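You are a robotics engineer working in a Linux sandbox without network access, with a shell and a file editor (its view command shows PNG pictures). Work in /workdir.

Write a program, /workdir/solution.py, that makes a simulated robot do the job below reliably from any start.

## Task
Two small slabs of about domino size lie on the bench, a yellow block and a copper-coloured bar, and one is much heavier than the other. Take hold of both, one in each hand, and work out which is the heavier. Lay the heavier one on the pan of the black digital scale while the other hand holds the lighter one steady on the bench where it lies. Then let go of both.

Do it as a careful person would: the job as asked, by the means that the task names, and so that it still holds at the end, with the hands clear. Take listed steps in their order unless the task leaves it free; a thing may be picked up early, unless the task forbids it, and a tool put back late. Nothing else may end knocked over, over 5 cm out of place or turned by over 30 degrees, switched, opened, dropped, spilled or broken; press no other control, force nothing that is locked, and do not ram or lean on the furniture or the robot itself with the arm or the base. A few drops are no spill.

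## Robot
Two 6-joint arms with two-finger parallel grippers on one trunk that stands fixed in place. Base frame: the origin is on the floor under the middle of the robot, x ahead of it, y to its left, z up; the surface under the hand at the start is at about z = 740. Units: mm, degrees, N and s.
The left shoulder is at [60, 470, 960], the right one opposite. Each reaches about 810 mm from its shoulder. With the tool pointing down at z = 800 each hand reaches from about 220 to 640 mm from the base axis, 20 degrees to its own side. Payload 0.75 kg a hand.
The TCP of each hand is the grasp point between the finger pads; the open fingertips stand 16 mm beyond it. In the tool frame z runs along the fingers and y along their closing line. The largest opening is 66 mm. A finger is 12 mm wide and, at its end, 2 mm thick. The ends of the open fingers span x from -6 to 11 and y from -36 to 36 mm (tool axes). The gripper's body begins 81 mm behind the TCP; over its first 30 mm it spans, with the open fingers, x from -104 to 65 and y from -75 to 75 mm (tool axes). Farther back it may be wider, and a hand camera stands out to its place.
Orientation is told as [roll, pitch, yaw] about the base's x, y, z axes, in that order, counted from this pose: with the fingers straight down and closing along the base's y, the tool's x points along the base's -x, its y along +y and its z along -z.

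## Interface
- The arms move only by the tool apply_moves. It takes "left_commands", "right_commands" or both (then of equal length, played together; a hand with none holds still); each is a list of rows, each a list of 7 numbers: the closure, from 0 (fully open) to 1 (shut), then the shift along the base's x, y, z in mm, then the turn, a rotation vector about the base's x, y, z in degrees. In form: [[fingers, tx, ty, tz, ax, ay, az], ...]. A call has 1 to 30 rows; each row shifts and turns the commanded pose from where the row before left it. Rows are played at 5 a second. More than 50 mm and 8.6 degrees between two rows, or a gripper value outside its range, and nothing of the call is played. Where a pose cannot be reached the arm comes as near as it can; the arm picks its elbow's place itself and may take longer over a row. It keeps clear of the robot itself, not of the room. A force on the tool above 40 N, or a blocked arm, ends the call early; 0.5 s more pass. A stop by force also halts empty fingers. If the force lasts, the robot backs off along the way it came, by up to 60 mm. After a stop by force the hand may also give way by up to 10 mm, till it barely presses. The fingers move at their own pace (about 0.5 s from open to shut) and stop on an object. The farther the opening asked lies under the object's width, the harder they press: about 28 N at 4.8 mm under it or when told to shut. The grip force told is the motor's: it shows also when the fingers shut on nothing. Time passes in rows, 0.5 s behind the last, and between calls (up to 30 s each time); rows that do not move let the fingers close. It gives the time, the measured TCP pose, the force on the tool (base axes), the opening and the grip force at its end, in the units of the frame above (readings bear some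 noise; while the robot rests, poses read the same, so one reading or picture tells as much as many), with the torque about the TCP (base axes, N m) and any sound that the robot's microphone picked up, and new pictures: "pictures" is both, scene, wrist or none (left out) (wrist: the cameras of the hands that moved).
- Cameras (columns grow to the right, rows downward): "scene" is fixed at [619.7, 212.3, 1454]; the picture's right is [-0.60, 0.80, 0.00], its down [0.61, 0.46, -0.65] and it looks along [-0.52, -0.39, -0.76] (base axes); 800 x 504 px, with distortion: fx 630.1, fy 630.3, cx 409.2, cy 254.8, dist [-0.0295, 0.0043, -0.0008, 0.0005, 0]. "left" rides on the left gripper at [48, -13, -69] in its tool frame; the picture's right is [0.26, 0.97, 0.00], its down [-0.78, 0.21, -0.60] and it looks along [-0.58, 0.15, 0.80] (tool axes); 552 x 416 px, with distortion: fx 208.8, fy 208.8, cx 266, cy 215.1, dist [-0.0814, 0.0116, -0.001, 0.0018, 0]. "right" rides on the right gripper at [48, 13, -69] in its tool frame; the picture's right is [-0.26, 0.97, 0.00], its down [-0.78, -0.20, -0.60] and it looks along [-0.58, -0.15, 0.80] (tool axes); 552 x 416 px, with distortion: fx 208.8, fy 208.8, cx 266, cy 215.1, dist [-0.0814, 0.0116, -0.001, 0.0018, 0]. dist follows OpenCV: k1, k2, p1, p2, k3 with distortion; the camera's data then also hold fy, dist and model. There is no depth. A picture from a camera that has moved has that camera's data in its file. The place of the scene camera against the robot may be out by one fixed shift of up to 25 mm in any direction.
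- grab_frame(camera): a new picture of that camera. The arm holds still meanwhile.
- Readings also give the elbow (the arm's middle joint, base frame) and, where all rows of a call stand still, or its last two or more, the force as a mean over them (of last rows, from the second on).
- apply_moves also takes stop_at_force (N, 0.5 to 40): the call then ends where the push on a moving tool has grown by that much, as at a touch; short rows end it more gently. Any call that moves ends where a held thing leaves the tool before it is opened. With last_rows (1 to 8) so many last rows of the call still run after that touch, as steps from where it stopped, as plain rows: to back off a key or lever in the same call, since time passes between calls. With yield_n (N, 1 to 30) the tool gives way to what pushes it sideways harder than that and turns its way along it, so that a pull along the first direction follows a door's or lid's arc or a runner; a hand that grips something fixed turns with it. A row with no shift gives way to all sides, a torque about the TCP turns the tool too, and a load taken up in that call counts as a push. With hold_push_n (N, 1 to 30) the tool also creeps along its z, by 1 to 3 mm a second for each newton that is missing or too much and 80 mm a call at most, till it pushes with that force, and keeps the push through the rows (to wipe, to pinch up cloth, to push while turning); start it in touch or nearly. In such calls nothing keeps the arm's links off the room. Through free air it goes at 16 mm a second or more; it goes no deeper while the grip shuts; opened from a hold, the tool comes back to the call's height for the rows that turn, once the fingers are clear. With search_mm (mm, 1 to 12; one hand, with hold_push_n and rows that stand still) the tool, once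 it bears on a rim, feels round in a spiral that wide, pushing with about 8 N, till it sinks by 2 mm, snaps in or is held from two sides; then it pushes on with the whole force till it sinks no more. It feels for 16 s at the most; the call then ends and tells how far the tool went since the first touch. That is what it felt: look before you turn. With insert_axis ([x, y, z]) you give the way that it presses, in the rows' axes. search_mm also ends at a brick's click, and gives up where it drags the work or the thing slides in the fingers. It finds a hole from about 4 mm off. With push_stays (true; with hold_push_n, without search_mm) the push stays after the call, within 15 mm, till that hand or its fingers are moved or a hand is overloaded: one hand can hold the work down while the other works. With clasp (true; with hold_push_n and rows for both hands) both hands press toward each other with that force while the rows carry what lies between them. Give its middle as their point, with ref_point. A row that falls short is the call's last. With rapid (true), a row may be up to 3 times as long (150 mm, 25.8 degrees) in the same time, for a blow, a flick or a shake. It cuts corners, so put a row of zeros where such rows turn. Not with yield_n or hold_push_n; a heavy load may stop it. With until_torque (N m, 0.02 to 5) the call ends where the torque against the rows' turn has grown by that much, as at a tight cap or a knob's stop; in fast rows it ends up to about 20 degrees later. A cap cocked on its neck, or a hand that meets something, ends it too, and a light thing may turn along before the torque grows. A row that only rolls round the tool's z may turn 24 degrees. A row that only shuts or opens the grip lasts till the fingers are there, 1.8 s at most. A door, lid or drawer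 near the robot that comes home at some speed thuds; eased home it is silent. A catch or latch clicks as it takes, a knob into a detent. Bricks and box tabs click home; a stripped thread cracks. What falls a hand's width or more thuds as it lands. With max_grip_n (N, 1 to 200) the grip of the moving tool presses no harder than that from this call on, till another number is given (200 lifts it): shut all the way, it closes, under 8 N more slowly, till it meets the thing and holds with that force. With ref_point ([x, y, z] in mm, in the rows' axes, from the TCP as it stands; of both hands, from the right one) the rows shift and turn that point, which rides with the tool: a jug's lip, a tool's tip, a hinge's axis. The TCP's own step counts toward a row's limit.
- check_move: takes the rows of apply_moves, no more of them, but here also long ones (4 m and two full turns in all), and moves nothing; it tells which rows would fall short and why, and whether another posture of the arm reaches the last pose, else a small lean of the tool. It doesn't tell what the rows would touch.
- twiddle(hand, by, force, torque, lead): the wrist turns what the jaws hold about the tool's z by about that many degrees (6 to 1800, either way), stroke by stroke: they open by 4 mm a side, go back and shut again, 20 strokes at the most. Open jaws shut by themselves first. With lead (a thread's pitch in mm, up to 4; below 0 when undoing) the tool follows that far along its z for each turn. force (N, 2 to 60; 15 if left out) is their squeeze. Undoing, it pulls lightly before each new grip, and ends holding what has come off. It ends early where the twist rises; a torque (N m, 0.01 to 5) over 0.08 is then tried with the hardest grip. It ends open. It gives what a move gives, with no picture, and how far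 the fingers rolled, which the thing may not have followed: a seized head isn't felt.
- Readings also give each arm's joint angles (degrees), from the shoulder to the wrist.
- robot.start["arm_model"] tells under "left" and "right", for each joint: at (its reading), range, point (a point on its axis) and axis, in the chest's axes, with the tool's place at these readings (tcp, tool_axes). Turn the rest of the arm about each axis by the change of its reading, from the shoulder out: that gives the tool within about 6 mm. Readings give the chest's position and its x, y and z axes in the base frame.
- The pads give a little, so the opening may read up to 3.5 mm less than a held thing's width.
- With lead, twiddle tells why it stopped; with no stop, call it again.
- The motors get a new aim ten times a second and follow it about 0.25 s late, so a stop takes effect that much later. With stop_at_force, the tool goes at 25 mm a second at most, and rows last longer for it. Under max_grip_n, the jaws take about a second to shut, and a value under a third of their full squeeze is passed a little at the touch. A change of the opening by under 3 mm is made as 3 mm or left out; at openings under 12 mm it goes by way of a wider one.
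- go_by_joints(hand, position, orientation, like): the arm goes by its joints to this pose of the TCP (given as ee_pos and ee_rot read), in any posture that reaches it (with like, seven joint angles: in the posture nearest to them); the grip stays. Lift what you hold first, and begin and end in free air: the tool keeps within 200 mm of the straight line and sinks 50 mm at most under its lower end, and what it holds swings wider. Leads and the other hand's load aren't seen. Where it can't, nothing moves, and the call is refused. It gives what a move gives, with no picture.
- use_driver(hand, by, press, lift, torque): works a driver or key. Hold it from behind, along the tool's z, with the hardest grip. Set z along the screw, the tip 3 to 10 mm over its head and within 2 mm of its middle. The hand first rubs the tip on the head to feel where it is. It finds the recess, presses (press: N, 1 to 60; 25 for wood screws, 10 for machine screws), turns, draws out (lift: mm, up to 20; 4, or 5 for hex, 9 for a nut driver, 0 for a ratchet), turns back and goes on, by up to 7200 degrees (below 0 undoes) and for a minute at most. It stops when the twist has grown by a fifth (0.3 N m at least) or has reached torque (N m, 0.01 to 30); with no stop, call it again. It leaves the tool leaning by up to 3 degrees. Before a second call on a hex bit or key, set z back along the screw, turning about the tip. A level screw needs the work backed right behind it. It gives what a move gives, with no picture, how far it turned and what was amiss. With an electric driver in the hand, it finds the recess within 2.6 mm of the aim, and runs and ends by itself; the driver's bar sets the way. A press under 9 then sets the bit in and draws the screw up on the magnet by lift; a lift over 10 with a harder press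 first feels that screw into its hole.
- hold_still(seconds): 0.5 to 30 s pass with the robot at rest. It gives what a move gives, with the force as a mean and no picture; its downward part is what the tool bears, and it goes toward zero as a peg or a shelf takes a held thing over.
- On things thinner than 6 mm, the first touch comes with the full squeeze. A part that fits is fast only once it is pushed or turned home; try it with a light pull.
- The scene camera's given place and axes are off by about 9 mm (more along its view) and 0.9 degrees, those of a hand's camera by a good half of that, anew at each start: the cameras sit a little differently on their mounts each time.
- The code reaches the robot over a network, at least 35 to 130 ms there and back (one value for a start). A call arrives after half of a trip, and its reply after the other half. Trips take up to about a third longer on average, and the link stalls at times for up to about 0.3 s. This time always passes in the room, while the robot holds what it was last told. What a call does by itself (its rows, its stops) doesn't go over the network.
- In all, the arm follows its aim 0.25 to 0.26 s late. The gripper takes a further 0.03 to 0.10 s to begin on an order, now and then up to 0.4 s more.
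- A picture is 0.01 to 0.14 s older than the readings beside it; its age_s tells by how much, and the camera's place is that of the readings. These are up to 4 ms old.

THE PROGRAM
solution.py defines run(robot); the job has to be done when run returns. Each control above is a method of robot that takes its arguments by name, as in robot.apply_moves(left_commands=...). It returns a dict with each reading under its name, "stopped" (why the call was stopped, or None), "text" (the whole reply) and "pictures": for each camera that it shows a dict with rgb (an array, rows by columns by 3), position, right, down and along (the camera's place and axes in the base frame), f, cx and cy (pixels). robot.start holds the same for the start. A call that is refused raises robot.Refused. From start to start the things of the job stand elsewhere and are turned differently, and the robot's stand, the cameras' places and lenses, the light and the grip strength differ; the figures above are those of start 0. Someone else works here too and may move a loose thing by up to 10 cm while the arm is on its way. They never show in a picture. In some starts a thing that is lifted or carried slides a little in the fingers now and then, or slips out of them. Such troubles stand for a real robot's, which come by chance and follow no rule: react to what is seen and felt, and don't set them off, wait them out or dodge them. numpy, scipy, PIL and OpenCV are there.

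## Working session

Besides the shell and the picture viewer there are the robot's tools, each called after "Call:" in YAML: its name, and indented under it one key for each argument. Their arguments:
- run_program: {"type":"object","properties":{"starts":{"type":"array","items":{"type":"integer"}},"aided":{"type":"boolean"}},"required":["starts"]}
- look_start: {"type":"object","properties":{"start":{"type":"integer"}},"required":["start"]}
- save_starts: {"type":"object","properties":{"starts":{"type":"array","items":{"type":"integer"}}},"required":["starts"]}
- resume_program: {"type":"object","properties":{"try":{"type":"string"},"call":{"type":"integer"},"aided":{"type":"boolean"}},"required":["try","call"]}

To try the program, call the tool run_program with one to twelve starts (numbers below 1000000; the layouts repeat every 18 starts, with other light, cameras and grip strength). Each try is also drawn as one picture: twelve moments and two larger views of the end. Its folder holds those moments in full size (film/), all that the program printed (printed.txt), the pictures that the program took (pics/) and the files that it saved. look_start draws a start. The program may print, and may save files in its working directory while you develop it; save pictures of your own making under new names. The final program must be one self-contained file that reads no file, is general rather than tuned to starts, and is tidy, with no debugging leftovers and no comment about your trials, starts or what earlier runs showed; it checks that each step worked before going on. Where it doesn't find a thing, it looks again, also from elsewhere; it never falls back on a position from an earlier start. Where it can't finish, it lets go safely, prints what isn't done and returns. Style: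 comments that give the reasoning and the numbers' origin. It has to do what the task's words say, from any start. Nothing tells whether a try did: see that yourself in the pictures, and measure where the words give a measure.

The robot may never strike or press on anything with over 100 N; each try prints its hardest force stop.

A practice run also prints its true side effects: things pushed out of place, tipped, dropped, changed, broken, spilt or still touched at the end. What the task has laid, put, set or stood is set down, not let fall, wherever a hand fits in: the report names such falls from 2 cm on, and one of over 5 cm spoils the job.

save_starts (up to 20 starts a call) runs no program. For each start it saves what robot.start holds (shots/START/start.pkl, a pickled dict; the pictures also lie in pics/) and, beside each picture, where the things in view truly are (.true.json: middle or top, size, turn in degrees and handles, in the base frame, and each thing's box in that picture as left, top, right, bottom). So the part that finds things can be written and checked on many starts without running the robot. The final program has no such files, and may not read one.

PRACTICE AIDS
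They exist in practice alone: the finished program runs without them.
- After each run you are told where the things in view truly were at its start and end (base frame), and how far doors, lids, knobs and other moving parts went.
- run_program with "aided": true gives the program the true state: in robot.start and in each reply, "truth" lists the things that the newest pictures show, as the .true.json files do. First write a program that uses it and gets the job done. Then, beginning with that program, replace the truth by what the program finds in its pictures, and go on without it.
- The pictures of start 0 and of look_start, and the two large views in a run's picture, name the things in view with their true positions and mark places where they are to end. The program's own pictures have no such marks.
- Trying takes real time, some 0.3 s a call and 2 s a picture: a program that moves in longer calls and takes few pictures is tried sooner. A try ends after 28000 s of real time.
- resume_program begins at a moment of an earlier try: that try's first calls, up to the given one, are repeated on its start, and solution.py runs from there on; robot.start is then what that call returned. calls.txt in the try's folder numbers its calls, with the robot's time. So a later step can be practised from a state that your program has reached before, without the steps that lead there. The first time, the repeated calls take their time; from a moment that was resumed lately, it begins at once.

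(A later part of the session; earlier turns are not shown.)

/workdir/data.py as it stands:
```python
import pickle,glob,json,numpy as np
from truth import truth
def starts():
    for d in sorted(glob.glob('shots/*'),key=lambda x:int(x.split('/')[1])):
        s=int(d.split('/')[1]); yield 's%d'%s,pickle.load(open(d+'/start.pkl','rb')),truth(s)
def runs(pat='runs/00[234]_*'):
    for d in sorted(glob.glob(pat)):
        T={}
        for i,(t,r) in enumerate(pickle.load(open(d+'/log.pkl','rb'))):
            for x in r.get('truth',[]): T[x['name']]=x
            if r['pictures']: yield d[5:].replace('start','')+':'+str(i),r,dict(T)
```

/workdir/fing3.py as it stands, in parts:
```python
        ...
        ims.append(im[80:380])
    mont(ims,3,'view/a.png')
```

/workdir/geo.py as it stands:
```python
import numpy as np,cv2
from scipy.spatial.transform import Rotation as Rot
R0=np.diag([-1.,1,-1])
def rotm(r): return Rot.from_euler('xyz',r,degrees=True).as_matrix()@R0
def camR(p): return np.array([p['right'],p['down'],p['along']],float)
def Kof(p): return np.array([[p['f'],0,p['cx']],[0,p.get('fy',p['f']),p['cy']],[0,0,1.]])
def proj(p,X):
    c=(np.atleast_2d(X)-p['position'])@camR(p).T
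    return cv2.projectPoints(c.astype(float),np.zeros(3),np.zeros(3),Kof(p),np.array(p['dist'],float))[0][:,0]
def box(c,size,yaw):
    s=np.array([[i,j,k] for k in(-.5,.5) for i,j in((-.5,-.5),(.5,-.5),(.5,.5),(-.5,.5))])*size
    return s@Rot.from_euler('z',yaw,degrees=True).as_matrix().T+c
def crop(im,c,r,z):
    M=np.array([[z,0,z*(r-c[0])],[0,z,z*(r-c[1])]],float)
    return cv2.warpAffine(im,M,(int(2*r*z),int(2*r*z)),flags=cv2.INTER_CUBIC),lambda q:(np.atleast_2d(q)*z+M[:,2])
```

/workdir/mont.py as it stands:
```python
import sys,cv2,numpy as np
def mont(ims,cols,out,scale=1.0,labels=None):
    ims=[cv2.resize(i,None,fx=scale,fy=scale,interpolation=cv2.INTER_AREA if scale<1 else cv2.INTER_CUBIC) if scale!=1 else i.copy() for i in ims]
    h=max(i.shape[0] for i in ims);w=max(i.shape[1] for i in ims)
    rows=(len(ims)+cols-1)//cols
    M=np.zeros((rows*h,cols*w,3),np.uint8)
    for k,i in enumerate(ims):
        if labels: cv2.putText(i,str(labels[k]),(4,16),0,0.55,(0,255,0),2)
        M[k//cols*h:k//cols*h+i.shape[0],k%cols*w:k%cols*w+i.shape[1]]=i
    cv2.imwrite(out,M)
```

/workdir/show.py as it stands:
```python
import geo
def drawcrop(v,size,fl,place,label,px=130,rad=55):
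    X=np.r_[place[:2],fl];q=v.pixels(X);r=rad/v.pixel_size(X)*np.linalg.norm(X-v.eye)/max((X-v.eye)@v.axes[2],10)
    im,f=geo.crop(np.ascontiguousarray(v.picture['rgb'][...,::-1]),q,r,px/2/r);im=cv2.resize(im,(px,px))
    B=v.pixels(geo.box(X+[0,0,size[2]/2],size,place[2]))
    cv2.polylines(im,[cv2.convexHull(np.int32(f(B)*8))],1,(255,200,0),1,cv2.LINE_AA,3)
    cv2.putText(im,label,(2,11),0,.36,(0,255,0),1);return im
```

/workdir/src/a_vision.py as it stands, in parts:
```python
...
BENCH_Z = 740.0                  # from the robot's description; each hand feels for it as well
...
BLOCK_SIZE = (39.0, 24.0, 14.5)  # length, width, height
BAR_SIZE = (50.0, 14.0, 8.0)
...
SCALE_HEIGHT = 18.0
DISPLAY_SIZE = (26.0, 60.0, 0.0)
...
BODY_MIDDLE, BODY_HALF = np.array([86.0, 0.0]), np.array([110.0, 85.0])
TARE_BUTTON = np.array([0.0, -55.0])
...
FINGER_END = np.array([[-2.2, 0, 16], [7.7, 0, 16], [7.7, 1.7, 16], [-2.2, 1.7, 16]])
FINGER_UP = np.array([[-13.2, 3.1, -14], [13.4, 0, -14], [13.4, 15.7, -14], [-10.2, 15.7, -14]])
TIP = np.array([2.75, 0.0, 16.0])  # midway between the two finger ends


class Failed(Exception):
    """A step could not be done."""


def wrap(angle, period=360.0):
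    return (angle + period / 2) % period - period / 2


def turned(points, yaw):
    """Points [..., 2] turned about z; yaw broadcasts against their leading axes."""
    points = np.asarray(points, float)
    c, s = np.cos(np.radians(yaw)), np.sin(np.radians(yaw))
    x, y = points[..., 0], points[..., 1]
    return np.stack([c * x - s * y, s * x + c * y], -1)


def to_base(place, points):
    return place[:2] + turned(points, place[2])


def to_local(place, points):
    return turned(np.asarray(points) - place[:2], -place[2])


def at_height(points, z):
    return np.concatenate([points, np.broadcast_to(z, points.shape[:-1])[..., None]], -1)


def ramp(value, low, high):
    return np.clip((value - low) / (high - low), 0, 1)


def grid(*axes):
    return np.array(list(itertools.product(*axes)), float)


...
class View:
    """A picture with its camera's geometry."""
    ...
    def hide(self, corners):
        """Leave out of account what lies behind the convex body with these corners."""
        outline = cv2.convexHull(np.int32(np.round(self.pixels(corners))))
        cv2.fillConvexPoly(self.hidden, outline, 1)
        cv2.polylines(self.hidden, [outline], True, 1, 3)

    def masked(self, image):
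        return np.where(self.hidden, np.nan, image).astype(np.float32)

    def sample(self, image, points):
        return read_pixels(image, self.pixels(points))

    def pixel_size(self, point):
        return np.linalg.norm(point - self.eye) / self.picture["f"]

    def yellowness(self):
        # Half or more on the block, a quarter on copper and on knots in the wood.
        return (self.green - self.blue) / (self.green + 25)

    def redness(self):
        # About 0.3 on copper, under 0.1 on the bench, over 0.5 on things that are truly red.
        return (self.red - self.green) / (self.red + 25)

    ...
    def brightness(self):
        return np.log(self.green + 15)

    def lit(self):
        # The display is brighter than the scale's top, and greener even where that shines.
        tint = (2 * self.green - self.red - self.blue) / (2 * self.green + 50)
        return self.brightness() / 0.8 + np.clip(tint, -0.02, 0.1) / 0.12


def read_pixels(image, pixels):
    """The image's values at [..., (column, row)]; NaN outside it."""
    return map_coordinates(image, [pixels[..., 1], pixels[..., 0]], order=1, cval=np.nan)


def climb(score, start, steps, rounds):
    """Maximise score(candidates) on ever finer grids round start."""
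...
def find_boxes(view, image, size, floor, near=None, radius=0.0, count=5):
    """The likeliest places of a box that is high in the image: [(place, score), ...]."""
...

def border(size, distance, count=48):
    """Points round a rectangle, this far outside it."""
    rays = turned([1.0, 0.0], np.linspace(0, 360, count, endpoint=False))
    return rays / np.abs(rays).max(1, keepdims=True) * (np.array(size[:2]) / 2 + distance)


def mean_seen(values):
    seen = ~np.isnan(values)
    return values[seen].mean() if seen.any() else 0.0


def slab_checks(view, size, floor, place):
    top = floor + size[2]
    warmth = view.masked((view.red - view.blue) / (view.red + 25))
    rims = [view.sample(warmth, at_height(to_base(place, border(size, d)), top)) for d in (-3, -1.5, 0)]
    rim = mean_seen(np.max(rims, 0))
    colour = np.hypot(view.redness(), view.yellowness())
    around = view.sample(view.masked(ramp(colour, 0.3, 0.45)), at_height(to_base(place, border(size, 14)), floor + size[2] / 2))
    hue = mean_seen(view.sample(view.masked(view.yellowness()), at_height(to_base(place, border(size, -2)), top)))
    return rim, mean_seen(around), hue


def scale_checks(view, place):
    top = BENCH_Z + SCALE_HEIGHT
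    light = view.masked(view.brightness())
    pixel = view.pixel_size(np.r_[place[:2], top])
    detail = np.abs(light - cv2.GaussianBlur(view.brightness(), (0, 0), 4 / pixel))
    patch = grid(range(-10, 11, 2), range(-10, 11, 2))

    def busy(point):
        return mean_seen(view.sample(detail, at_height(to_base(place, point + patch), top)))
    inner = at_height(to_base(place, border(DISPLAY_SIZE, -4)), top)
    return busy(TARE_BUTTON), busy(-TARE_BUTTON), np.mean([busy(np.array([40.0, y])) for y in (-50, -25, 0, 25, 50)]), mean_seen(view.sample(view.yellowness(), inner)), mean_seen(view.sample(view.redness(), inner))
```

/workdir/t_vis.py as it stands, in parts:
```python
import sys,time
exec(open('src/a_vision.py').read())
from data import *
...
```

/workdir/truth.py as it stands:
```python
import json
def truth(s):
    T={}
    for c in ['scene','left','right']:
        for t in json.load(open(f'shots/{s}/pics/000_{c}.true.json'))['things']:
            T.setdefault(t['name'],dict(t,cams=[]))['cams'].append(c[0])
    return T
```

View /workdir/view/m.png

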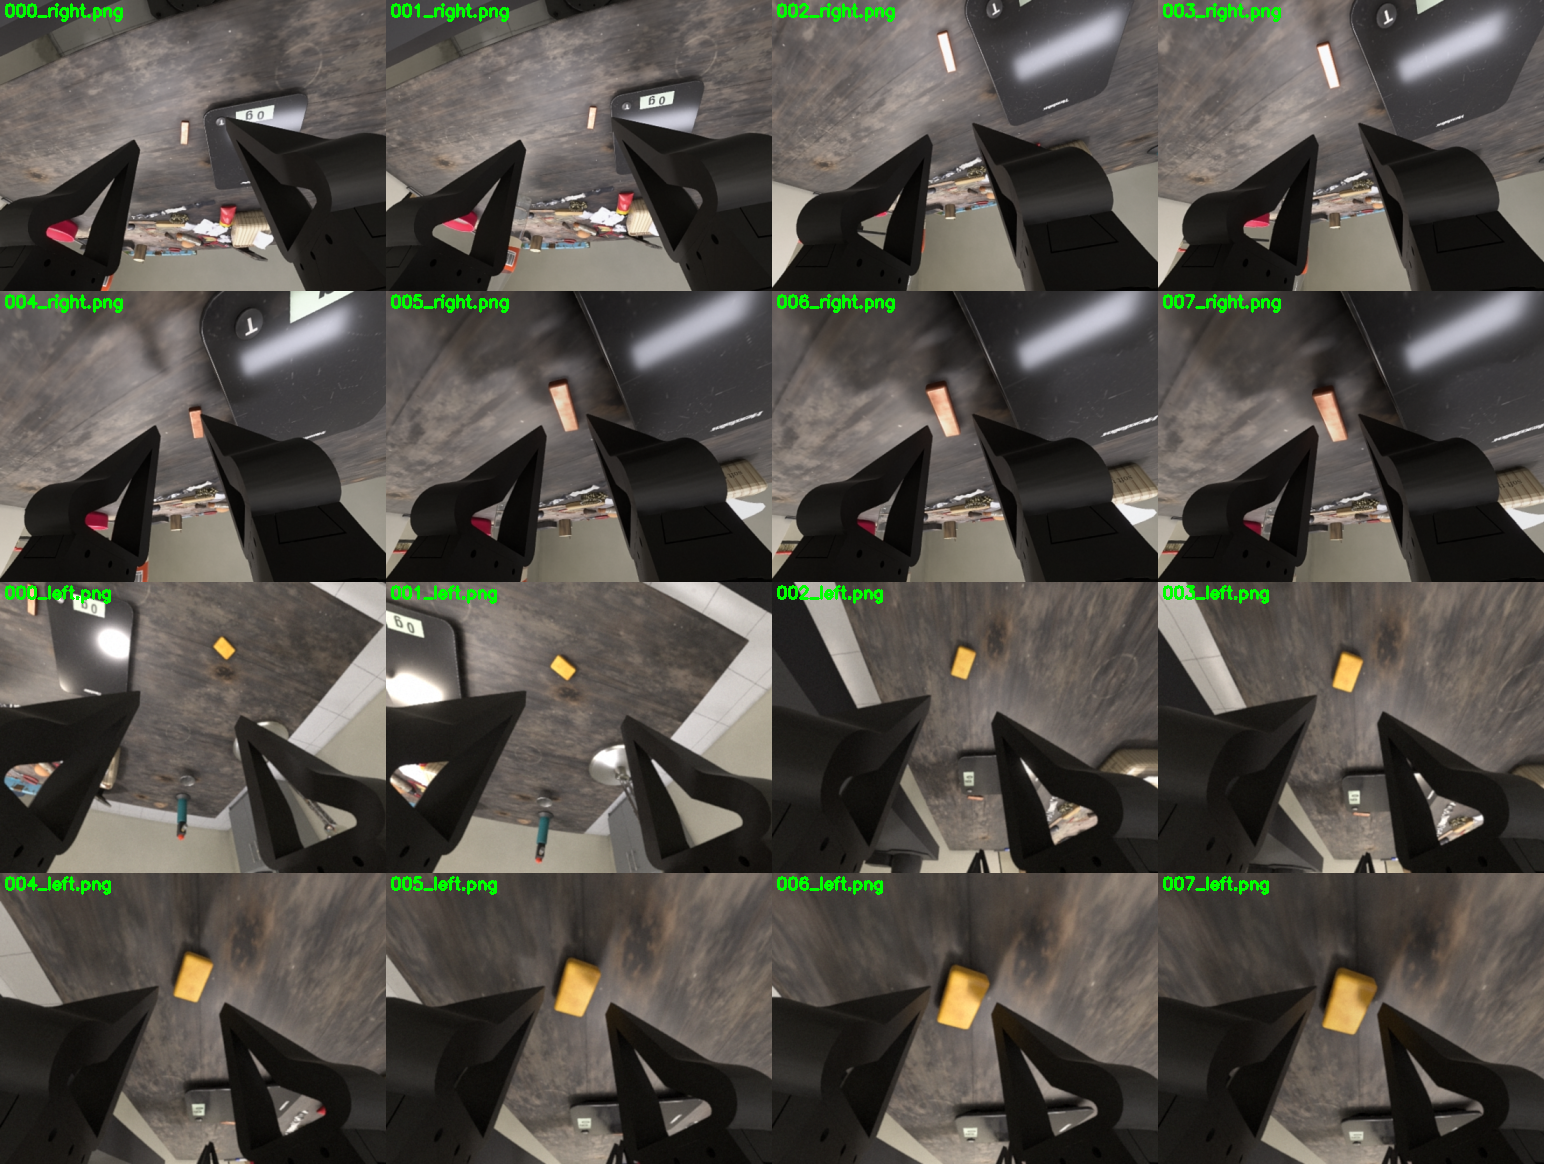

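View /workdir/runs/004_start21/film.png

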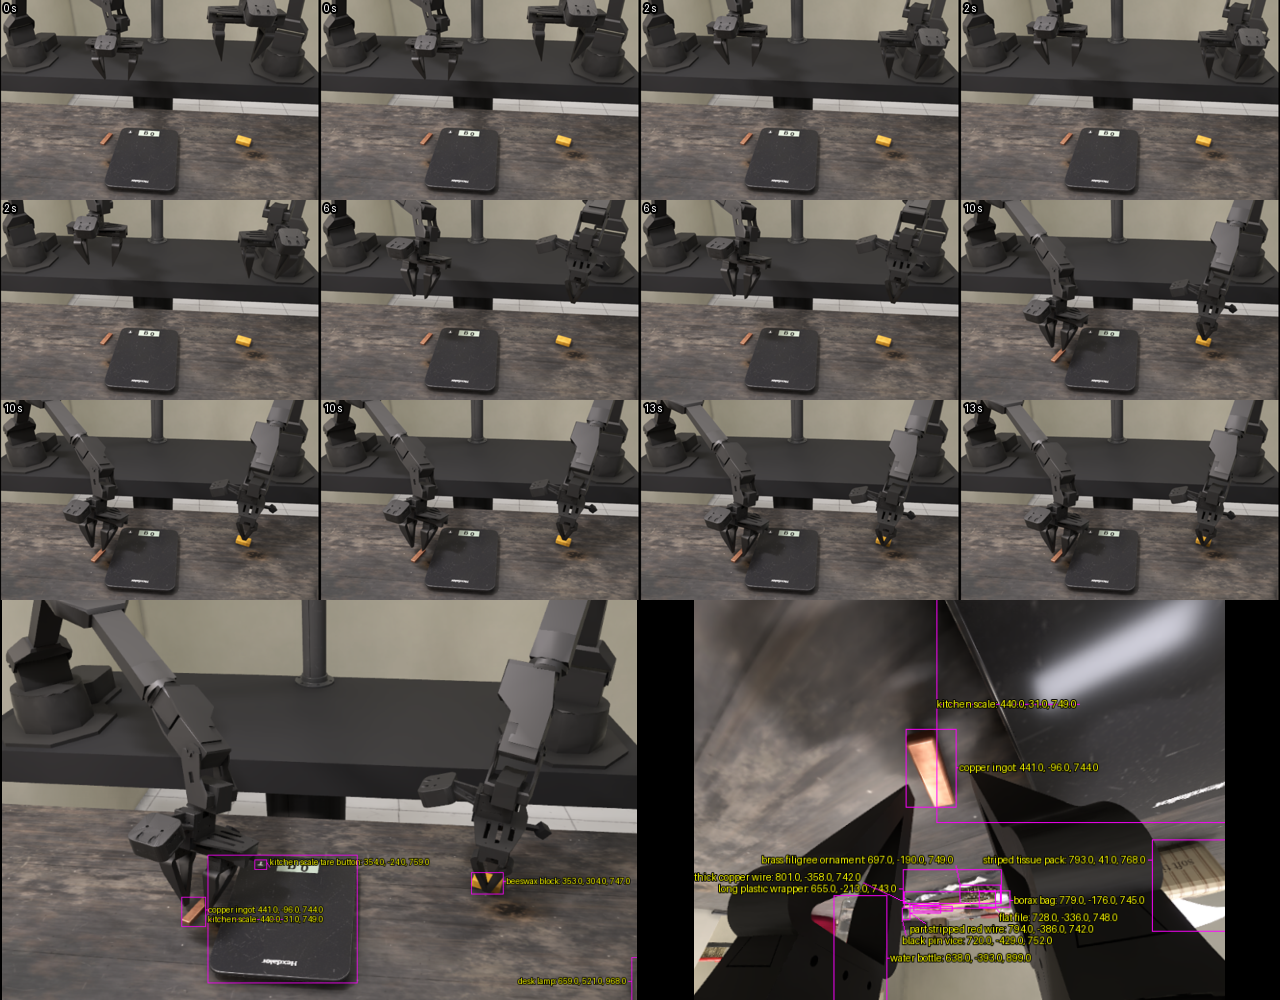

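```bash
cd /workdir && python - <<'E'
import pickle,numpy as np
np.set_printoptions(precision=1,suppress=True,linewidth=200)
for d in ('003_start1','003_start2'):
    L=pickle.load(open(f'runs/{d}/log.pkl','rb'))
    for t,r in L[1:34]:
        print(t.ljust(6),'%5.1f'%r['time_s'],*['| %s lag %s F %s m %s g%.0f'%(np.array(r[h+'_ee_pos']),np.array(r[h+'_ee_pos'])-r['cp'][h],r[h+'_contact_force'][2],(r.get(h+'_mean force') or [0,0,'-'])[2],r[h+'_finger_gap']) for h in('left','right')])
E
python - <<'E'
import sys; sys.path.insert(0,'/workdir')
import os; os.chdir('/workdir')
from truth import truth
import numpy as np
for s in range(18):
    T=truth(s);b=T['beeswax block'];c=T['copper ingot'];p=T['kitchen scale pan']['top']
    print(s,b['centre'][:2],b['yaw'],round(np.hypot(b['centre'][0]-60,b['centre'][1]-470)),'|',c['centre'][:2],c['yaw'],round(np.hypot(c['centre'][0]-60,c['centre'][1]+470)),'|',p[:2],round(np.hypot(p[0]-60,p[1]+470)),round(np.hypot(p[0]-60,p[1]-470)))
E
```

```text
z900     2.6 | [244.7 238.4 899.9] lag [ 1.7  0.4 -0.1] F -1.3 m -1.68 g48 | [ 245.5 -235.8  900.8] lag [-0.5 -1.8  0.8] F -1.6 m -1.11 g38
z850     4.0 | [244.2 237.  859.4] lag [ 1.2 -1.   9.4] F 8.3 m 6.75 g48 | [ 246.9 -234.9  858.1] lag [ 0.9 -0.9  8.1] F 5.6 m 5.97 g38
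z810     5.4 | [242.5 237.6 809.5] lag [ 0.7 -1.4  8.9] F 7.0 m 6.33 g48 | [ 245.9 -234.   811.3] lag [ 0.8 -0.9  9.4] F 6.9 m 5.98 g38
z790     7.0 | [242.2 237.9 790.1] lag [-0.1 -1.5  9. ] F 6.5 m 6.71 g48 | [ 304.4 -259.   786.5] lag [-5.8 -3.9  5.9] F 4.6 m 4.5 g38
z790     8.2 | [242.6 238.8 789. ] lag [-0.5 -0.7  8. ] F 6.5 m 6.74 g48 | [ 317.7 -256.9  789.9] lag [-5.1 -2.8  5.8] F 2.8 m 2.65 g38
z775     9.4 | [243.1 238.1 775.5] lag [-0.4 -0.6  8.5] F 6.5 m 6.07 g48 | [ 319.2 -256.1  776.9] lag [-2.9 -0.9  7.7] F 5.0 m 5.28 g38
dn      10.3 | [243.4 238.1 773.8] lag [-0.1 -0.6  8.8] F 7.8 m - g48 | [ 318.6 -256.6  774.9] lag [-3.5 -1.4  7.7] F 5.2 m - g38
dn      11.3 | [243.5 238.2 771.7] lag [-0.  -0.5  8.7] F 6.6 m - g48 | [ 318.9 -256.4  773.4] lag [-3.2 -1.2  8.2] F 6.4 m - g38
dn      12.3 | [243.1 238.2 769.5] lag [-0.4 -0.5  8.5] F 6.1 m - g48 | [ 318.3 -256.9  770.6] lag [-3.8 -1.7  7.4] F 5.0 m - g38
dn      13.3 | [243.4 238.1 767.1] lag [-0.1 -0.6  8.1] F 6.8 m - g48 | [ 319.  -257.   768.9] lag [-3.1 -1.8  7.7] F 5.1 m - g38
dn      14.2 | [243.3 238.3 765.1] lag [-0.2 -0.4  8.1] F 6.9 m - g48 | [ 319.4 -256.6  767. ] lag [-2.7 -1.4  7.8] F 5.3 m - g38
dn      15.2 | [243.4 238.2 763.2] lag [-0.1 -0.5  8.2] F 6.5 m - g48 | [ 319.2 -257.   764.4] lag [-2.9 -1.8  7.2] F 4.9 m - g38
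dn      16.2 | [243.4 238.3 760.6] lag [-0.1 -0.4  7.6] F 6.5 m - g48 | [ 319.5 -257.1  762.8] lag [-2.6 -1.9  7.6] F 5.2 m - g38
dn      17.2 | [243.4 238.3 758.6] lag [-0.1 -0.4  7.6] F 7.5 m - g48 | [ 319.6 -257.3  760.5] lag [-2.5 -2.1  7.3] F 4.9 m - g38
dn      18.1 | [244.1 237.7 757.8] lag [ 0.6 -1.   8.8] F 13.1 m - g48 | [ 319.5 -256.9  758.6] lag [-2.6 -1.7  7.4] F 6.0 m - g38
dn      19.1 | [244.2 237.5 757.7] lag [ 0.7 -1.2 10.7] F 18.7 m - g47 | [ 319.5 -256.9  756.8] lag [-2.6 -1.7  7.6] F 5.0 m - g38
dn      20.1 | [244.5 237.3 757.5] lag [ 1.  -1.4 12.5] F 25.6 m - g47 | [ 319.7 -256.7  756.3] lag [-2.4 -1.5  9.1] F 10.2 m - g38
dn      21.1 | [244.5 237.3 757.5] lag [ 1.  -1.4 12.5] F 25.3 m - g47 | [ 319.8 -256.6  756.3] lag [-2.3 -1.4 11.1] F 15.6 m - g37
E_fast_up  23.1 | [239.6 243.7 772.1] lag [-3.9  5.  -2.9] F -11.5 m -11.58 g48 | [ 315.9 -259.9  771.9] lag [-6.2 -4.7 -2.7] F -9.0 m -9.52 g38
E_fast_dn  25.0 | [243.1 239.1 759.4] lag [-0.4  0.4  6.4] F 6.6 m 6.84 g48 | [ 320.1 -256.5  760.6] lag [-2.  -1.3  8. ] F 6.2 m 5.51 g38
E_fast_up  27.0 | [240.1 243.8 771.9] lag [-3.4  5.1 -3.1] F -12.3 m -11.35 g48 | [ 316.4 -259.4  771.9] lag [-5.7 -4.2 -2.7] F -9.6 m -9.39 g38
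E_fast_dn  29.0 | [243.5 238.3 760.7] lag [-0.  -0.4  7.7] F 6.7 m 6.71 g48 | [ 320.2 -256.8  760.6] lag [-1.9 -1.6  8. ] F 5.6 m 5.58 g38
E_fast_up  30.9 | [240.7 242.6 773.7] lag [-2.8  3.9 -1.3] F -10.4 m -10.66 g48 | [ 316.8 -259.3  771.8] lag [-5.3 -4.1 -2.8] F -9.7 m -9.24 g38
E_fast_dn  32.9 | [243.8 238.4 762.4] lag [ 0.3 -0.3  9.4] F 7.5 m 6.75 g48 | [ 320.3 -256.7  761.4] lag [-1.8 -1.5  8.8] F 6.6 m 5.67 g38
E_fast_up  34.9 | [239.9 244.2 773.1] lag [-3.6  5.5 -1.9] F -11.1 m -11.7 g48 | [ 316.5 -259.8  771.4] lag [-5.6 -4.6 -3.2] F -10.2 m -9.39 g38
E_fast_dn  36.9 | [243.7 238.6 761. ] lag [ 0.2 -0.1  8. ] F 7.2 m 6.62 g48 | [ 320.4 -256.9  759.6] lag [-1.7 -1.7  7. ] F 6.2 m 5.5 g38
E_fast_up  38.8 | [240.3 243.8 773.5] lag [-3.2  5.1 -1.5] F -11.5 m -11.17 g48 | [ 316.4 -259.8  770.4] lag [-5.7 -4.6 -4.2] F -9.1 m -9.48 g38
E_fast_dn  40.8 | [243.8 240.  760.6] lag [0.3 1.3 7.6] F 6.9 m 6.68 g48 | [ 320.5 -256.6  760.3] lag [-1.6 -1.4  7.7] F 5.9 m 5.56 g38
E_fast_up  42.8 | [240.5 244.8 772.9] lag [-3.   6.1 -2.1] F -10.7 m -11.34 g48 | [ 316.6 -259.7  771.5] lag [-5.5 -4.5 -3.1] F -8.6 m -9.46 g38
E_fast_dn  44.8 | [243.5 239.1 761. ] lag [-0.   0.4  8. ] F 7.1 m 6.52 g48 | [ 320.9 -256.1  761. ] lag [-1.2 -0.9  8.4] F 5.8 m 5.62 g38
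E_fast_up  46.7 | [240.2 243.9 773.7] lag [-3.3  5.2 -1.3] F -11.2 m -11.25 g48 | [ 316.9 -259.6  771.8] lag [-5.2 -4.4 -2.8] F -8.4 m -9.09 g38
E_fast_dn  48.7 | [243.3 239.7 760.6] lag [-0.2  1.   7.6] F 7.9 m 6.84 g48 | [ 321.5 -255.8  760.8] lag [-0.6 -0.6  8.2] F 4.9 m 5.75 g38
E_fast_up  50.7 | [239.6 244.6 772.1] lag [-3.9  5.9 -2.9] F -11.7 m -11.41 g48 | [ 316.7 -259.6  771.1] lag [-5.4 -4.4 -3.5] F -9.5 m -9.4 g38
z900     2.8 | [313.4 164.3 897.5] lag [-1.6  1.3 -2.5] F -1.1 m -0.72 g48 | [ 407.  -229.4  907.3] lag [ 1.  -1.4  7.3] F 6.1 m 6.42 g38
z850     4.2 | [315.  163.4 860.8] lag [ 0.   0.4 10.8] F 6.6 m 6.34 g48 | [ 407.  -227.5  857.8] lag [1.  0.5 7.8] F 6.4 m 5.77 g38
z810     5.9 | [314.8 163.8 810.5] lag [-0.2  1.2 11.3] F 6.6 m 5.4 g48 | [ 406.1 -227.9  809.6] lag [1.1 0.6 7.4] F 6.1 m 5.82 g38
z790     7.1 | [315.1 162.9 789.5] lag [-0.1  1.1 10.8] F 5.2 m 5.59 g48 | [ 405.9 -227.9  790.8] lag [1.  0.7 8.2] F 5.9 m 5.87 g38
z790     8.3 | [314.8 163.1 789.2] lag [-0.3  1.2 10. ] F 4.9 m 5.61 g48 | [ 405.3 -228.5  788.8] lag [0.3 0.2 7. ] F 6.0 m 5.97 g38
z775     9.6 | [315.  162.5 775.1] lag [-0.3  0.7 10.1] F 4.6 m 5.77 g48 | [ 406.1 -228.3  774.8] lag [ 0.4 -0.1  6.8] F 4.6 m 5.79 g38
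dn      10.6 | [314.6 163.4 772.4] lag [-0.7  1.6  9.4] F 4.5 m - g48 | [ 405.9 -227.9  772.8] lag [0.2 0.3 6.8] F 5.4 m - g38
dn      11.6 | [314.6 163.  771. ] lag [-0.7  1.2 10. ] F 5.2 m - g48 | [ 405.8 -228.   771.7] lag [0.1 0.2 7.7] F 5.2 m - g38
dn      12.7 | [314.6 163.2 768.6] lag [-0.7  1.4  9.6] F 4.5 m - g48 | [ 405.8 -228.   768.8] lag [0.1 0.2 6.8] F 5.9 m - g38
dn      13.7 | [314.9 163.  766.4] lag [-0.4  1.2  9.4] F 5.5 m - g48 | [ 405.7 -228.4  766.6] lag [ 0.  -0.2  6.6] F 6.4 m - g38
dn      14.7 | [314.6 163.2 765. ] lag [-0.7  1.4 10. ] F 5.4 m - g48 | [ 405.6 -228.2  764.9] lag [-0.1  0.   6.9] F 6.1 m - g38
dn      15.7 | [314.5 163.1 762.6] lag [-0.8  1.3  9.6] F 4.7 m - g48 | [ 405.5 -228.5  763.2] lag [-0.2 -0.3  7.2] F 6.4 m - g38
dn      16.7 | [314.4 163.4 760.3] lag [-0.9  1.6  9.3] F 5.4 m - g48 | [ 405.7 -228.3  761.4] lag [ 0.  -0.1  7.4] F 6.3 m - g38
dn      17.8 | [314.  163.7 758.5] lag [-1.3  1.9  9.5] F 6.3 m - g48 | [ 405.5 -228.5  758.7] lag [-0.2 -0.3  6.7] F 6.8 m - g38
dn      18.8 | [313.9 164.2 756.8] lag [-1.4  2.4  9.8] F 8.1 m - g48 | [ 405.1 -228.8  757.3] lag [-0.6 -0.6  7.3] F 6.9 m - g38
dn      19.8 | [314.2 164.1 756.8] lag [-1.1  2.3 11.8] F 14.6 m - g48 | [ 405.2 -228.7  757.2] lag [-0.5 -0.5  9.2] F 10.7 m - g38
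dn      20.8 | [314.3 164.1 756.8] lag [-1.   2.3 13.8] F 16.4 m - g48 | [ 405.3 -228.6  757.1] lag [-0.4 -0.4 11.1] F 15.5 m - g38
E_fast_up  22.8 | [310.6 168.5 768.1] lag [-4.7  6.7 -4.6] F -8.9 m -8.95 g48 | [ 399.6 -232.9  766.2] lag [ -6.1  -4.7 -10.1] F -9.4 m -9.6 g38
E_fast_dn  24.9 | [313.9 164.2 760.1] lag [-1.4  2.4  9.4] F 5.4 m 5.31 g48 | [ 405.6 -228.9  762.1] lag [-0.1 -0.7  7.8] F 5.7 m 5.82 g38
E_fast_up  26.9 | [310.7 168.4 768. ] lag [-4.6  6.6 -4.7] F -7.7 m -8.8 g48 | [ 399.3 -233.3  765.6] lag [ -6.4  -5.1 -10.7] F -9.8 m -9.89 g38
E_fast_dn  28.9 | [313.7 164.3 759.6] lag [-1.6  2.5  8.9] F 5.7 m 5.43 g48 | [ 405.5 -228.8  761.1] lag [-0.2 -0.6  6.8] F 5.6 m 5.6 g38
E_fast_up  30.9 | [310.6 168.5 767.8] lag [-4.7  6.7 -4.9] F -9.3 m -8.96 g48 | [ 399.9 -233.   767. ] lag [-5.8 -4.8 -9.3] F -8.7 m -9.35 g38
E_fast_dn  33.0 | [313.6 164.4 759.6] lag [-1.7  2.6  8.9] F 5.0 m 5.4 g48 | [ 405.6 -228.9  761.5] lag [-0.1 -0.7  7.2] F 5.6 m 5.53 g38
E_fast_up  35.0 | [310.5 168.5 767.9] lag [-4.8  6.7 -4.8] F -8.8 m -8.71 g48 | [ 400.  -232.9  766.9] lag [-5.7 -4.7 -9.4] F -8.9 m -9.24 g38
E_fast_dn  37.0 | [313.7 164.2 759.8] lag [-1.6  2.4  9.1] F 5.4 m 5.68 g48 | [ 405.4 -229.1  761.2] lag [-0.3 -0.9  6.9] F 6.1 m 5.77 g38
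E_fast_up  39.0 | [310.6 168.4 767.2] lag [-4.7  6.6 -5.5] F -9.5 m -9.09 g48 | [ 399.4 -233.4  766.1] lag [ -6.3  -5.2 -10.2] F -9.0 m -9.77 g38
E_fast_dn  41.0 | [313.9 163.8 759.4] lag [-1.4  2.   8.7] F 4.9 m 5.55 g48 | [ 405.5 -229.   761.6] lag [-0.2 -0.8  7.3] F 6.1 m 5.61 g38
E_fast_up  43.1 | [310.2 168.8 767.8] lag [-5.1  7.  -4.9] F -9.2 m -9.08 g48 | [ 399.5 -233.3  765.5] lag [ -6.2  -5.1 -10.8] F -9.7 m -9.86 g38
E_fast_dn  45.1 | [313.6 164.  760. ] lag [-1.7  2.2  9.3] F 5.7 m 5.21 g48 | [ 405.3 -229.3  761.7] lag [-0.4 -1.1  7.4] F 5.4 m 5.67 g38
E_fast_up  47.1 | [310.6 168.4 768. ] lag [-4.7  6.6 -4.7] F -9.6 m -9.06 g48 | [ 399.7 -233.3  765.4] lag [ -6.   -5.1 -10.9] F -9.7 m -9.71 g38
E_fast_dn  49.1 | [313.6 164.1 760. ] lag [-1.7  2.3  9.3] F 5.4 m 5.39 g48 | [ 405.6 -229.2  760.6] lag [-0.1 -1.   6.3] F 6.1 m 5.66 g38
E_fast_up  51.1 | [310.1 169.1 766.9] lag [-5.2  7.3 -5.8] F -7.5 m -9.23 g48 | [ 399.8 -233.4  765.7] lag [ -5.9  -5.2 -10.6] F -9.6 m -9.89 g38
E_fast_dn  53.2 | [313.3 164.6 759.2] lag [-2.   2.8  8.5] F 5.4 m 5.62 g48 | [ 405.8 -228.9  762.2] lag [ 0.1 -0.7  7.9] F 5.6 m 5.75 g38
0 [348.0, 80.0] -139.0 485 | [275.0, -339.0] 16.0 252 | [408.0, -106.0] 504 673
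1 [243.0, 238.0] 45.0 295 | [246.0, -234.0] 3.0 300 | [408.0, 35.0] 613 557
2 [315.0, 163.0] 71.0 399 | [406.0, -228.0] 2.0 422 | [433.0, -100.0] 525 681
3 [353.0, 304.0] 68.0 337 | [372.0, -92.0] 163.0 490 | [458.0, 31.0] 640 593
4 [405.0, 246.0] 109.0 411 | [310.0, -253.0] -78.0 331 | [488.0, -50.0] 600 673
5 [358.0, 94.0] 88.0 480 | [297.0, -305.0] 61.0 289 | [408.0, -153.0] 471 714
6 [300.0, 241.0] 96.0 332 | [365.0, -192.0] 79.0 413 | [390.0, 0.0] 574 574
7 [399.0, 5.0] 53.0 575 | [279.0, -321.0] 30.0 265 | [408.0, -122.0] 492 687
8 [301.0, 179.0] 145.0 378 | [297.0, -227.0] 51.0 339 | [458.0, -42.0] 584 648
9 [460.0, 216.0] 54.0 474 | [334.0, -89.0] -33.0 469 | [508.0, 46.0] 683 617
10 [297.0, 134.0] 16.0 411 | [407.0, -282.0] 29.0 395 | [408.0, -35.0] 557 613
11 [469.0, 279.0] -84.0 451 | [333.0, -135.0] 41.0 432 | [424.0, 50.0] 635 556
12 [374.0, 53.0] -106.0 522 | [278.0, -245.0] -104.0 313 | [408.0, -97.0] 510 665
13 [430.0, 243.0] -41.0 434 | [467.0, -184.0] -77.0 497 | [459.0, 0.0] 617 617
14 [294.0, 127.0] 107.0 415 | [292.0, -260.0] -61.0 313 | [408.0, -34.0] 558 612
15 [377.0, 123.0] 114.0 470 | [396.0, -262.0] -25.0 395 | [481.0, -50.0] 595 669
16 [283.0, 129.0] 41.0 407 | [324.0, -113.0] 30.0 444 | [458.0, 55.0] 659 575
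17 [359.0, 209.0] 180.0 397 | [334.0, -232.0] -77.0 363 | [414.0, -50.0] 549 629
```

```bash
cd /workdir && python - <<'E'
s=open('src/a_vision.py').read()
head=s[:s.index('def border(size')]
head=head.replace('''TIP = np.array([2.75, 0.0, 16.0])  # midway between the two finger ends


class Failed(Exception):
    """A step could not be done."""
''','''TIP = np.array([2.75, 0.0, 16.0])  # midway between the two finger ends
CAMERA = np.array([48.0, 0.0, -69.0])  # on the tool, but for 13 mm to one side

# Read off the arm model: the shoulder is 470 mm to the side, upper arm and forearm are
# nearly of one length, and the wrist's middle lies 200 mm behind the TCP.
SHOULDER = np.array([60.0, 470.0, 960.0])
LINK = 303.0
# Balls [x, y, z, radius] in the tool frame that wrap the hand as the robot's description
# spans it: fingers, their rail, the bracket ahead, the camera behind, and last the wrist.
HAND_BALLS = np.array([[0, 0, -5, 30], [0, -25, -50, 32], [0, 25, -50, 32],
                       [0, -48, -96, 32], [0, 48, -96, 32], [-70, 0, -105, 40],
                       [48, 0, -80, 28], [0, 0, -140, 45], [0, 0, -200, 45]], float)
STAND_X, STAND_Z = 175.0, 850.0  # front edge and top of the plate that the arms stand on


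class Setback(Exception):
    """A step went wrong, but may be tried again."""


class Failed(Exception):
    """The job cannot be finished."""
''')
tail='''def border(size, distance, count=48):
    """Points round a rectangle, this far outside it."""
    rays = turned([1.0, 0.0], np.linspace(0, 360, count, endpoint=False))
    return rays / np.abs(rays).max(1, keepdims=True) * (np.array(size[:2]) / 2 + distance)


def mean_seen(values):
    seen = ~np.isnan(values)
    return values[seen].mean() if seen.any() else 0.0


class Slab:
    """One of the two slabs, and what is known of it."""

    def __init__(self, name, size, colour):
        self.name, self.size, self.colour = name, size, colour
        self.place, self.floor = None, BENCH_Z
        self.hand = None
        self.tare, self.weights = None, []
        self.spoilt_yaws = []  # of the grips that did not come off

    def find(self, view, near=None, radius=0.0):
        image = view.masked(self.colour(view))
        for place, score in find_boxes(view, image, self.size, self.floor, near, radius):
            if score > 0.45 and self.is_genuine(view, place):
                return place
        return None

    def is_genuine(self, view, place):
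        """A slab has a warm rim, unlike a white label, and lies on grey, unlike a print."""
        def round_it(image, distance):
            points = to_base(place, border(self.size, distance))
            return view.sample(view.masked(image), at_height(points, self.floor + self.size[2]))

        warmth = (view.red - view.blue) / (view.red + 25)
        rim = mean_seen(np.max([round_it(warmth, inset) for inset in (-3, -1.5, 0)], 0))
        gaudy = ramp(np.hypot(view.redness(), view.yellowness()), 0.3, 0.45)
        return rim > 0.06 and mean_seen(round_it(gaudy, 18)) < 0.1


class Scale:
    """The scale. Its place is that of the display, with the yaw pointing to the pan."""

    name = "scale"
    floor = BENCH_Z + SCALE_HEIGHT

    def __init__(self):
        self.place = None

    def find(self, view, near=None, radius=0.0):
        image = view.masked(view.lit())
        for place, score in find_boxes(view, image, DISPLAY_SIZE, self.floor, near, radius):
            for way in (place, place + [0, 0, 180]):
                if score > 0.6 and self.is_genuine(view, way):
                    return np.r_[way[:2], wrap(way[2])]
        return None

    def is_genuine(self, view, place):
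        """The display is pale, with the marked button on one side and plain black elsewhere."""
        def mean_of(image, points):
            points = at_height(to_base(place, points), self.floor)
            return mean_seen(view.sample(view.masked(image), points))

        light = view.brightness()
        blur = 4 / view.pixel_size(np.r_[place[:2], self.floor])  # the mark's strokes: 4 mm
        detail = np.abs(light - cv2.GaussianBlur(light, (0, 0), blur))
        patch = grid(range(-10, 11, 2), range(-10, 11, 2))
        start_of_pan = grid(range(30, 51, 4), range(-60, 61, 4))
        face = border(DISPLAY_SIZE, -4)
        return (mean_of(detail, TARE_BUTTON + patch) > 0.06
                and mean_of(detail, -TARE_BUTTON + patch) < 0.04
                and mean_of(detail, start_of_pan) < 0.06
                and mean_of(view.yellowness(), face) < 0.12 and mean_of(view.redness(), face) < 0.05)

    def beyond(self, points, middle=BODY_MIDDLE, half=BODY_HALF):
        """How far points lie outside its body (or its pan); below 0 when inside."""
        return (np.abs(to_local(self.place, points) - middle) - half).max(-1)

    def floor_under(self, point):
        return self.floor if self.beyond(point[:2]) < 0 else BENCH_Z


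def finger_corners(gap, side, length=1.0):
    """One finger's wedge in the tool frame: four corners at its end, four farther up."""
    corners = np.vstack([FINGER_END, FINGER_END + (FINGER_UP - FINGER_END) * length])
    return (corners + [0, gap / 2, 0]) * [1, side, 1]


def mount_error(shots):
    """How far a hand's camera sits from its stated place, in the tool frame.

    The error can be as large as a slab is wide. The fingers are in every picture, dark on a
    lighter ground, so the shift is the one that lays their known outline on the seen one.
    Each shot is (view, TCP, orientation, gap).
    """
    outlines = []
    for (view, tcp, rotation, gap), side in itertools.product(shots, (-1, 1)):
        corners = finger_corners(gap, side)
        middle = view.pixels(tcp + rotation @ corners.mean(0))
        for first, last, count in ((4, 0, 10), (0, 1, 3), (2, 6, 14)):  # edges of the silhouette
            shares = (np.arange(count)[:, None] + 0.5) / count
            points = corners[first] + (corners[last] - corners[first]) * shares
            ends = view.pixels(tcp + corners[[first, last]] @ rotation.T)
            normal = turned(ends[1] - ends[0], 90) / np.linalg.norm(ends[1] - ends[0])
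            normal *= np.sign(normal @ (ends.mean(0) - middle))
            outlines.append((view, view.brightness(), tcp + points @ rotation.T, rotation, normal))

    def fit(shifts, reach):
        total = 0
        for view, light, points, rotation, normal in outlines:
            pixels = view.pixels(points - (shifts @ rotation.T)[:, None])
            step = read_pixels(light, pixels + reach * normal) - read_pixels(light, pixels - reach * normal)
            total = total + np.tanh(np.nan_to_num(step) / 0.5).sum(1)
        return total

    shifts = grid(*[np.arange(-18, 19, 1.5)] * 3)
    rough = shifts[np.argmax(fit(shifts, 4) + fit(shifts, 2))]
    return climb(lambda shifts: fit(shifts, 1.5), rough, (1.0, 1.0, 1.0), 4)[0]
'''
open('src/a_vision.py','w').write(head+tail)
E
cat > t_vis3.py <<'E'
import sys,time
exec(open('src/a_vision.py').read())
from data import *
from mont import *
from geo import rotm
exec(open('show.py').read())
np.set_printoptions(precision=1,suppress=True,linewidth=200)
def shot(r,h,shift=np.zeros(3)):
    R=rotm(r[h+'_ee_rot']);return View(r['pictures'][h],R@shift),np.array(r[h+'_ee_pos']),R,r[h+'_finger_gap']
ims=[]
for d in sorted(glob.glob('runs/00[234]_*')):
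    L=pickle.load(open(d+'/log.pkl','rb'))
    for h in('left','right'):
        P=[r for t,r in L if h in r['pictures']]
        t0=time.time();m=mount_error([shot(r,h) for r in P[:2]]);dt=time.time()-t0
        print(d,h,m,[mount_error([shot(r,h)]) for r in P[:1]+P[1:6:2]],round(dt,1))
        T={};out=[]
        for t,r in L:
            for x in r.get('truth',[]): T[x['name']]=x
            if h not in r['pictures'] or len(out)>8: continue
            v,tcp,R,gap=shot(r,h,m)
            for s in(-1,1): v.hide(tcp+finger_corners(gap,s,1.6)@R.T)
            sl=Slab('b',BLOCK_SIZE,View.yellow) if h=='left' else Slab('c',BAR_SIZE,View.copper)
            X=np.array(T['beeswax block' if h=='left' else 'copper ingot']['centre']);yaw=T['beeswax block' if h=='left' else 'copper ingot']['yaw']
            F=find_boxes(v,v.masked(sl.colour(v)),sl.size,740,X,100)
            p=sl.find(v,X,100)
            out.append('z%d %.2f %s'%(tcp[2]-756,F[0][1] if F else 0,'none' if p is None else np.r_[p[:2]-X[:2],wrap(p[2]-yaw,180)]))
            if tcp[2]<860: ims.append(drawcrop(v,sl.size,740,p if p is not None else np.r_[X[:2],yaw],'%s z%d %.2f%s'%(d[-2:],tcp[2]-756,F[0][1] if F else 0,' NONE' if p is None else ''),rad=40))
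        print('   ',' | '.join(out))
mont(ims,12,'view/a.png')
E
python t_vis3.py
```

```text
runs/002_start0 left [-3.   0.8 -1.1] [array([-3. ,  0.8, -0.7]), array([-3. ,  0.7, -1.3]), array([-3.1,  0.9, -0.2]), array([-3. ,  0.9, -0.6])] 0.6
    z281 0.91 [  6.  -14.5   3.4] | z135 0.86 [ 3.3 -8.4  0.5] | z121 0.69 [ 2.3 -8.4  2.2] | z95 0.72 [ 1.3 -8.   1.1] | z64 0.86 [ 0.1 -7.8  0.5] | z43 0.92 [-0.5 -7.3  0.8] | z40 0.94 [-0.7 -7.5  0.1] | z32 0.96 [-1.  -7.2  0.1] | z23 0.95 [-1.6 -6.8  0.2]
runs/002_start0 right [-9.7 -5.8  6.8] [array([-9.7, -5.6,  7. ]), array([-10.2,  -5.7,   7.5]), array([-9.9, -5.9,  7.6]), array([-10.3,  -6. ,   7.7])] 0.5
    z282 0.89 [ 0.8  1.5 -0.1] | z152 0.69 [-0.5  2.6  1.2] | z119 0.79 [-0.2  2.4  0.7] | z88 0.77 [0.5 2.5 0.4] | z59 0.85 [0.3 2.3 1.1] | z40 0.70 [-2.3 -0.8  0.5] | z35 0.61 [1.  1.9 1. ] | z27 0.62 [1.  1.9 1.4] | z18 0.62 [1.2 2.3 1.4]
runs/003_start1 left [-1.4  1.9  1.7] [array([-1.2,  2. ,  1.3]), array([-1.3,  1.7,  1.9]), array([-1.1,  1.5,  2.5]), array([-1.3,  1.9,  2.2])] 0.6
    z242 0.82 [ 10.9 -18.2   2. ] | z143 0.87 [  1.  -13.    1.5] | z103 0.79 [ -1.  -11.3   0.4] | z53 0.83 [-2.5 -9.7  0.8] | z34 0.90 [-3.  -9.1  0.4] | z33 0.91 [-3.  -9.1  0.9] | z19 0.94 [-3.5 -8.5  1.5] | z1 0.77 [-4.2 -8.  -0.1] | z1 0.77 [-4.2 -8.   0.1]
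runs/003_start1 right [-3.3  4.4  2.7] [array([-3.2,  4.3,  2.8]), array([-3.3,  4.3,  2.4]), array([-3.6,  4.3,  2.4]), array([-3.5,  4. ,  2.7])] 0.5
    z267 0.95 [0.3 5.7 0.1] | z144 0.58 [-2.5  6.2  1.4] | z102 0.54 [-1.4  5.   0.5] | z55 0.62 [-3.   3.8  0.3] | z30 0.78 [0.5 1.6 0.5] | z33 0.82 [0.3 1.8 0.7] | z20 0.89 [0.3 1.5 0.7] | z0 0.64 [0.7 1.3 2.5] | z0 0.64 [0.  1.  2.1]
runs/003_start2 left [ 3.8 -0.9 -3.7] [array([ 3.8, -0.8, -3.3]), array([ 3.7, -1.1, -3.6]), array([ 3.4, -0.9, -3.4]), array([ 3.7, -1.1, -3.2])] 0.5
    z265 0.91 [ 3.9  9.4 -2.6] | z141 0.87 [ 1.   5.9 -2.7] | z104 0.84 [ 1.3  5.6 -3.9] | z54 0.87 [ 1.2  4.5 -3.9] | z33 0.90 [ 1.5  4.3 -3.6] | z33 0.90 [ 1.4  4.1 -4.1] | z19 0.93 [ 1.6  3.9 -3.9] | z0 0.72 [ 1.9  3.8 -3.6] | z0 0.73 [ 2.3  3.8 -3.2]
runs/003_start2 right [ 0.4 -3.  -4.4] [array([ 0.1, -2.7, -4. ]), array([ 0.2, -3.2, -3.6]), array([ 0.3, -2.8, -4.7]), array([-2.5, -4.9,  3.9])] 0.6
    z199 0.96 [-0.3  9.6 -2.5] | z151 0.74 [-4.9  5.5 -2.9] | z101 0.78 [-3.2  4.3 -3.1] | z53 0.81 [-1.4  2.3 -2. ] | z34 0.78 [-1.4  1.6 -1.5] | z32 0.85 [-1.   1.6 -2.3] | z18 0.86 [-0.7  1.2 -2.3] | z1 0.67 [-0.5  0.3 -1.7] | z4 0.64 [ 0.3  0.3 -2.5]
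runs/004_start21 left [-2.6 -2.1  1.7] [array([-2.6, -2.1,  1.8]), array([-2.6, -2. ,  1.9]), array([-2.9, -1.7,  1.7]), array([-3. , -1.5,  2.1])] 0.6
    z268 0.83 [ 3.4 10.9 -1.7] | z201 0.87 [-0.4  6.6 -3. ] | z149 0.85 [-0.6  5.7 -3. ] | z100 0.85 [-1.   4.2 -2.7] | z54 0.88 [-1.   2.5 -3.2] | z29 0.87 [-1.2  1.9 -2.8] | z13 0.87 [-1.   1.4 -3. ] | z8 0.87 [-1.1  1.4 -3.6]
runs/004_start21 right [ 4.5  6.  -4. ] [array([ 4.9,  6. , -5.2]), array([3. , 4.1, 0.9]), array([ 5. ,  5.5, -4. ]), array([ 5.1,  5.7, -5. ])] 0.6
    z152 0.55 [-18.7   5.7  -0.5] | z197 0.55 [-15.5   6.1  -3.8] | z145 0.68 [-10.1   4.4   0.8] | z102 0.69 [-7.4  2.3 -0.4] | z52 0.48 [-9.7 -1.8  3.5] | z23 0.66 [-2.1 -2.5 -1.8] | z14 0.73 [-2.1 -2.7 -1.8] | z8 0.70 [-1.9 -2.7 -1.6]
runs/004_start22 left [ 9.  -3.3 -7.5] [array([ 9. , -3. , -7.2]), array([ 8.8, -3.4, -7.2]), array([ 8.8, -3. , -7. ]), array([ 9. , -2.8, -6.7])] 0.6
    z194 0.92 [ 6.5 -3.6 -3.1] | z201 0.91 [ 4.6 -3.9 -1.5] | z148 0.91 [ 1.8 -5.9 -2.4] | z103 0.90 [ 1.4 -4.8 -2.1] | z54 0.90 [ 0.7 -3.6 -1.6] | z27 0.88 [ 0.  -3.  -1.9] | z13 0.83 [-0.3 -2.6 -1.9] | z7 0.82 [-0.3 -2.3 -2.1]
runs/004_start22 right [ 0.2 -1.7 -3.8] [array([ 0.3, -1.5, -4. ]), array([ 0. , -1.6, -3.7]), array([ 0.5, -1.4, -3.5]), array([ 0.6, -1.4, -4.1])] 0.5
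    z267 0.77 [ 7.  19.2 -5.5] | z201 0.81 [12.1 11.  -6.4] | z152 0.67 [ 3.4  5.4 -3.3] | z102 0.84 [ 2.8  4.5 -5.6] | z53 0.89 [ 1.3  3.9 -5.5] | z28 0.92 [ 0.7  3.1 -5.9] | z15 0.88 [ 0.   2.9 -5.2] | z7 0.86 [-0.2  2.6 -5.4]
runs/004_start23 left [-3.   3.   8.9] [array([-3.1,  3.1,  8.8]), array([-3. ,  3. ,  9.6]), array([-3. ,  2.6,  8.3]), array([-5.8,  4.8, 16.2])] 0.5
    z280 0.93 [-11.7  11.3  -0.2] | z200 0.87 [-13.   12.    0.4] | z149 0.86 [-6.   7.7  1.1] | z103 0.85 [-2.5  9.   1.4] | z54 0.89 [0.9 9.8 2. ] | z29 0.92 [ 2.7 10.   1.7] | z13 0.92 [ 3.9 10.   2.7] | z4 0.85 [4.1 9.5 2.7]
runs/004_start23 right [-6.3 -1.7 -6.6] [array([-6.5, -1.5, -6.3]), array([-6.1, -1.7, -6.7]), array([-6.5, -1.5, -5.4]), array([-8.5, -3.4,  0.9])] 0.6
    z227 0.00 none | z201 0.90 [ 7.8 -1.5  2.2] | z144 0.46 [ 4.2 -2.6 -1.3] | z101 0.76 [ 2.2 -3.5  1.4] | z54 0.68 [-1.7 -4.2  1.2] | z28 0.72 [-5.5 -4.9  2.8] | z13 0.72 [-7.2 -4.3  1.1] | z7 0.75 [-8.2 -3.8  2.3]
runs/004_start24 left [-4.1  0.8  6.4] [array([-4. ,  0.7,  6.6]), array([-4.4,  0.6,  6.1]), array([-4.4,  0.6,  6.7]), array([-4.7,  0.9,  6.9])] 0.5
    z211 0.92 [-8.4  2.9  1.3] | z201 0.85 [-6.6  2.1  2.1] | z150 0.88 [-5.8  5.5  2.4] | z102 0.89 [-3.7  5.2  1.7] | z52 0.92 [-1.3  5.   2.7] | z29 0.90 [-0.5  4.8  2.4] | z14 0.87 [0.1 5.1 1.7] | z7 0.85 [0.3 5.  2.4]
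runs/004_start24 right [-7.5 -4.5  6.4] [array([-7.7, -4.5,  6.6]), array([-7.5, -4.5,  6.8]), array([-8. , -4.3,  7.4]), array([-8.1, -4. ,  7.9])] 0.6
    z264 0.66 none | z199 0.71 [  1.1 -25.2   4.8] | z151 0.87 [ -2.9 -22.2   6.3] | z101 0.86 [ -4.5 -15.    6.7] | z55 0.82 [-4.7 -9.7  7.1] | z28 0.80 [-4.8 -6.6  7.1] | z14 0.78 [-5.  -4.5  7.1] | z7 0.76 [-5.5 -9.9  7. ]
```

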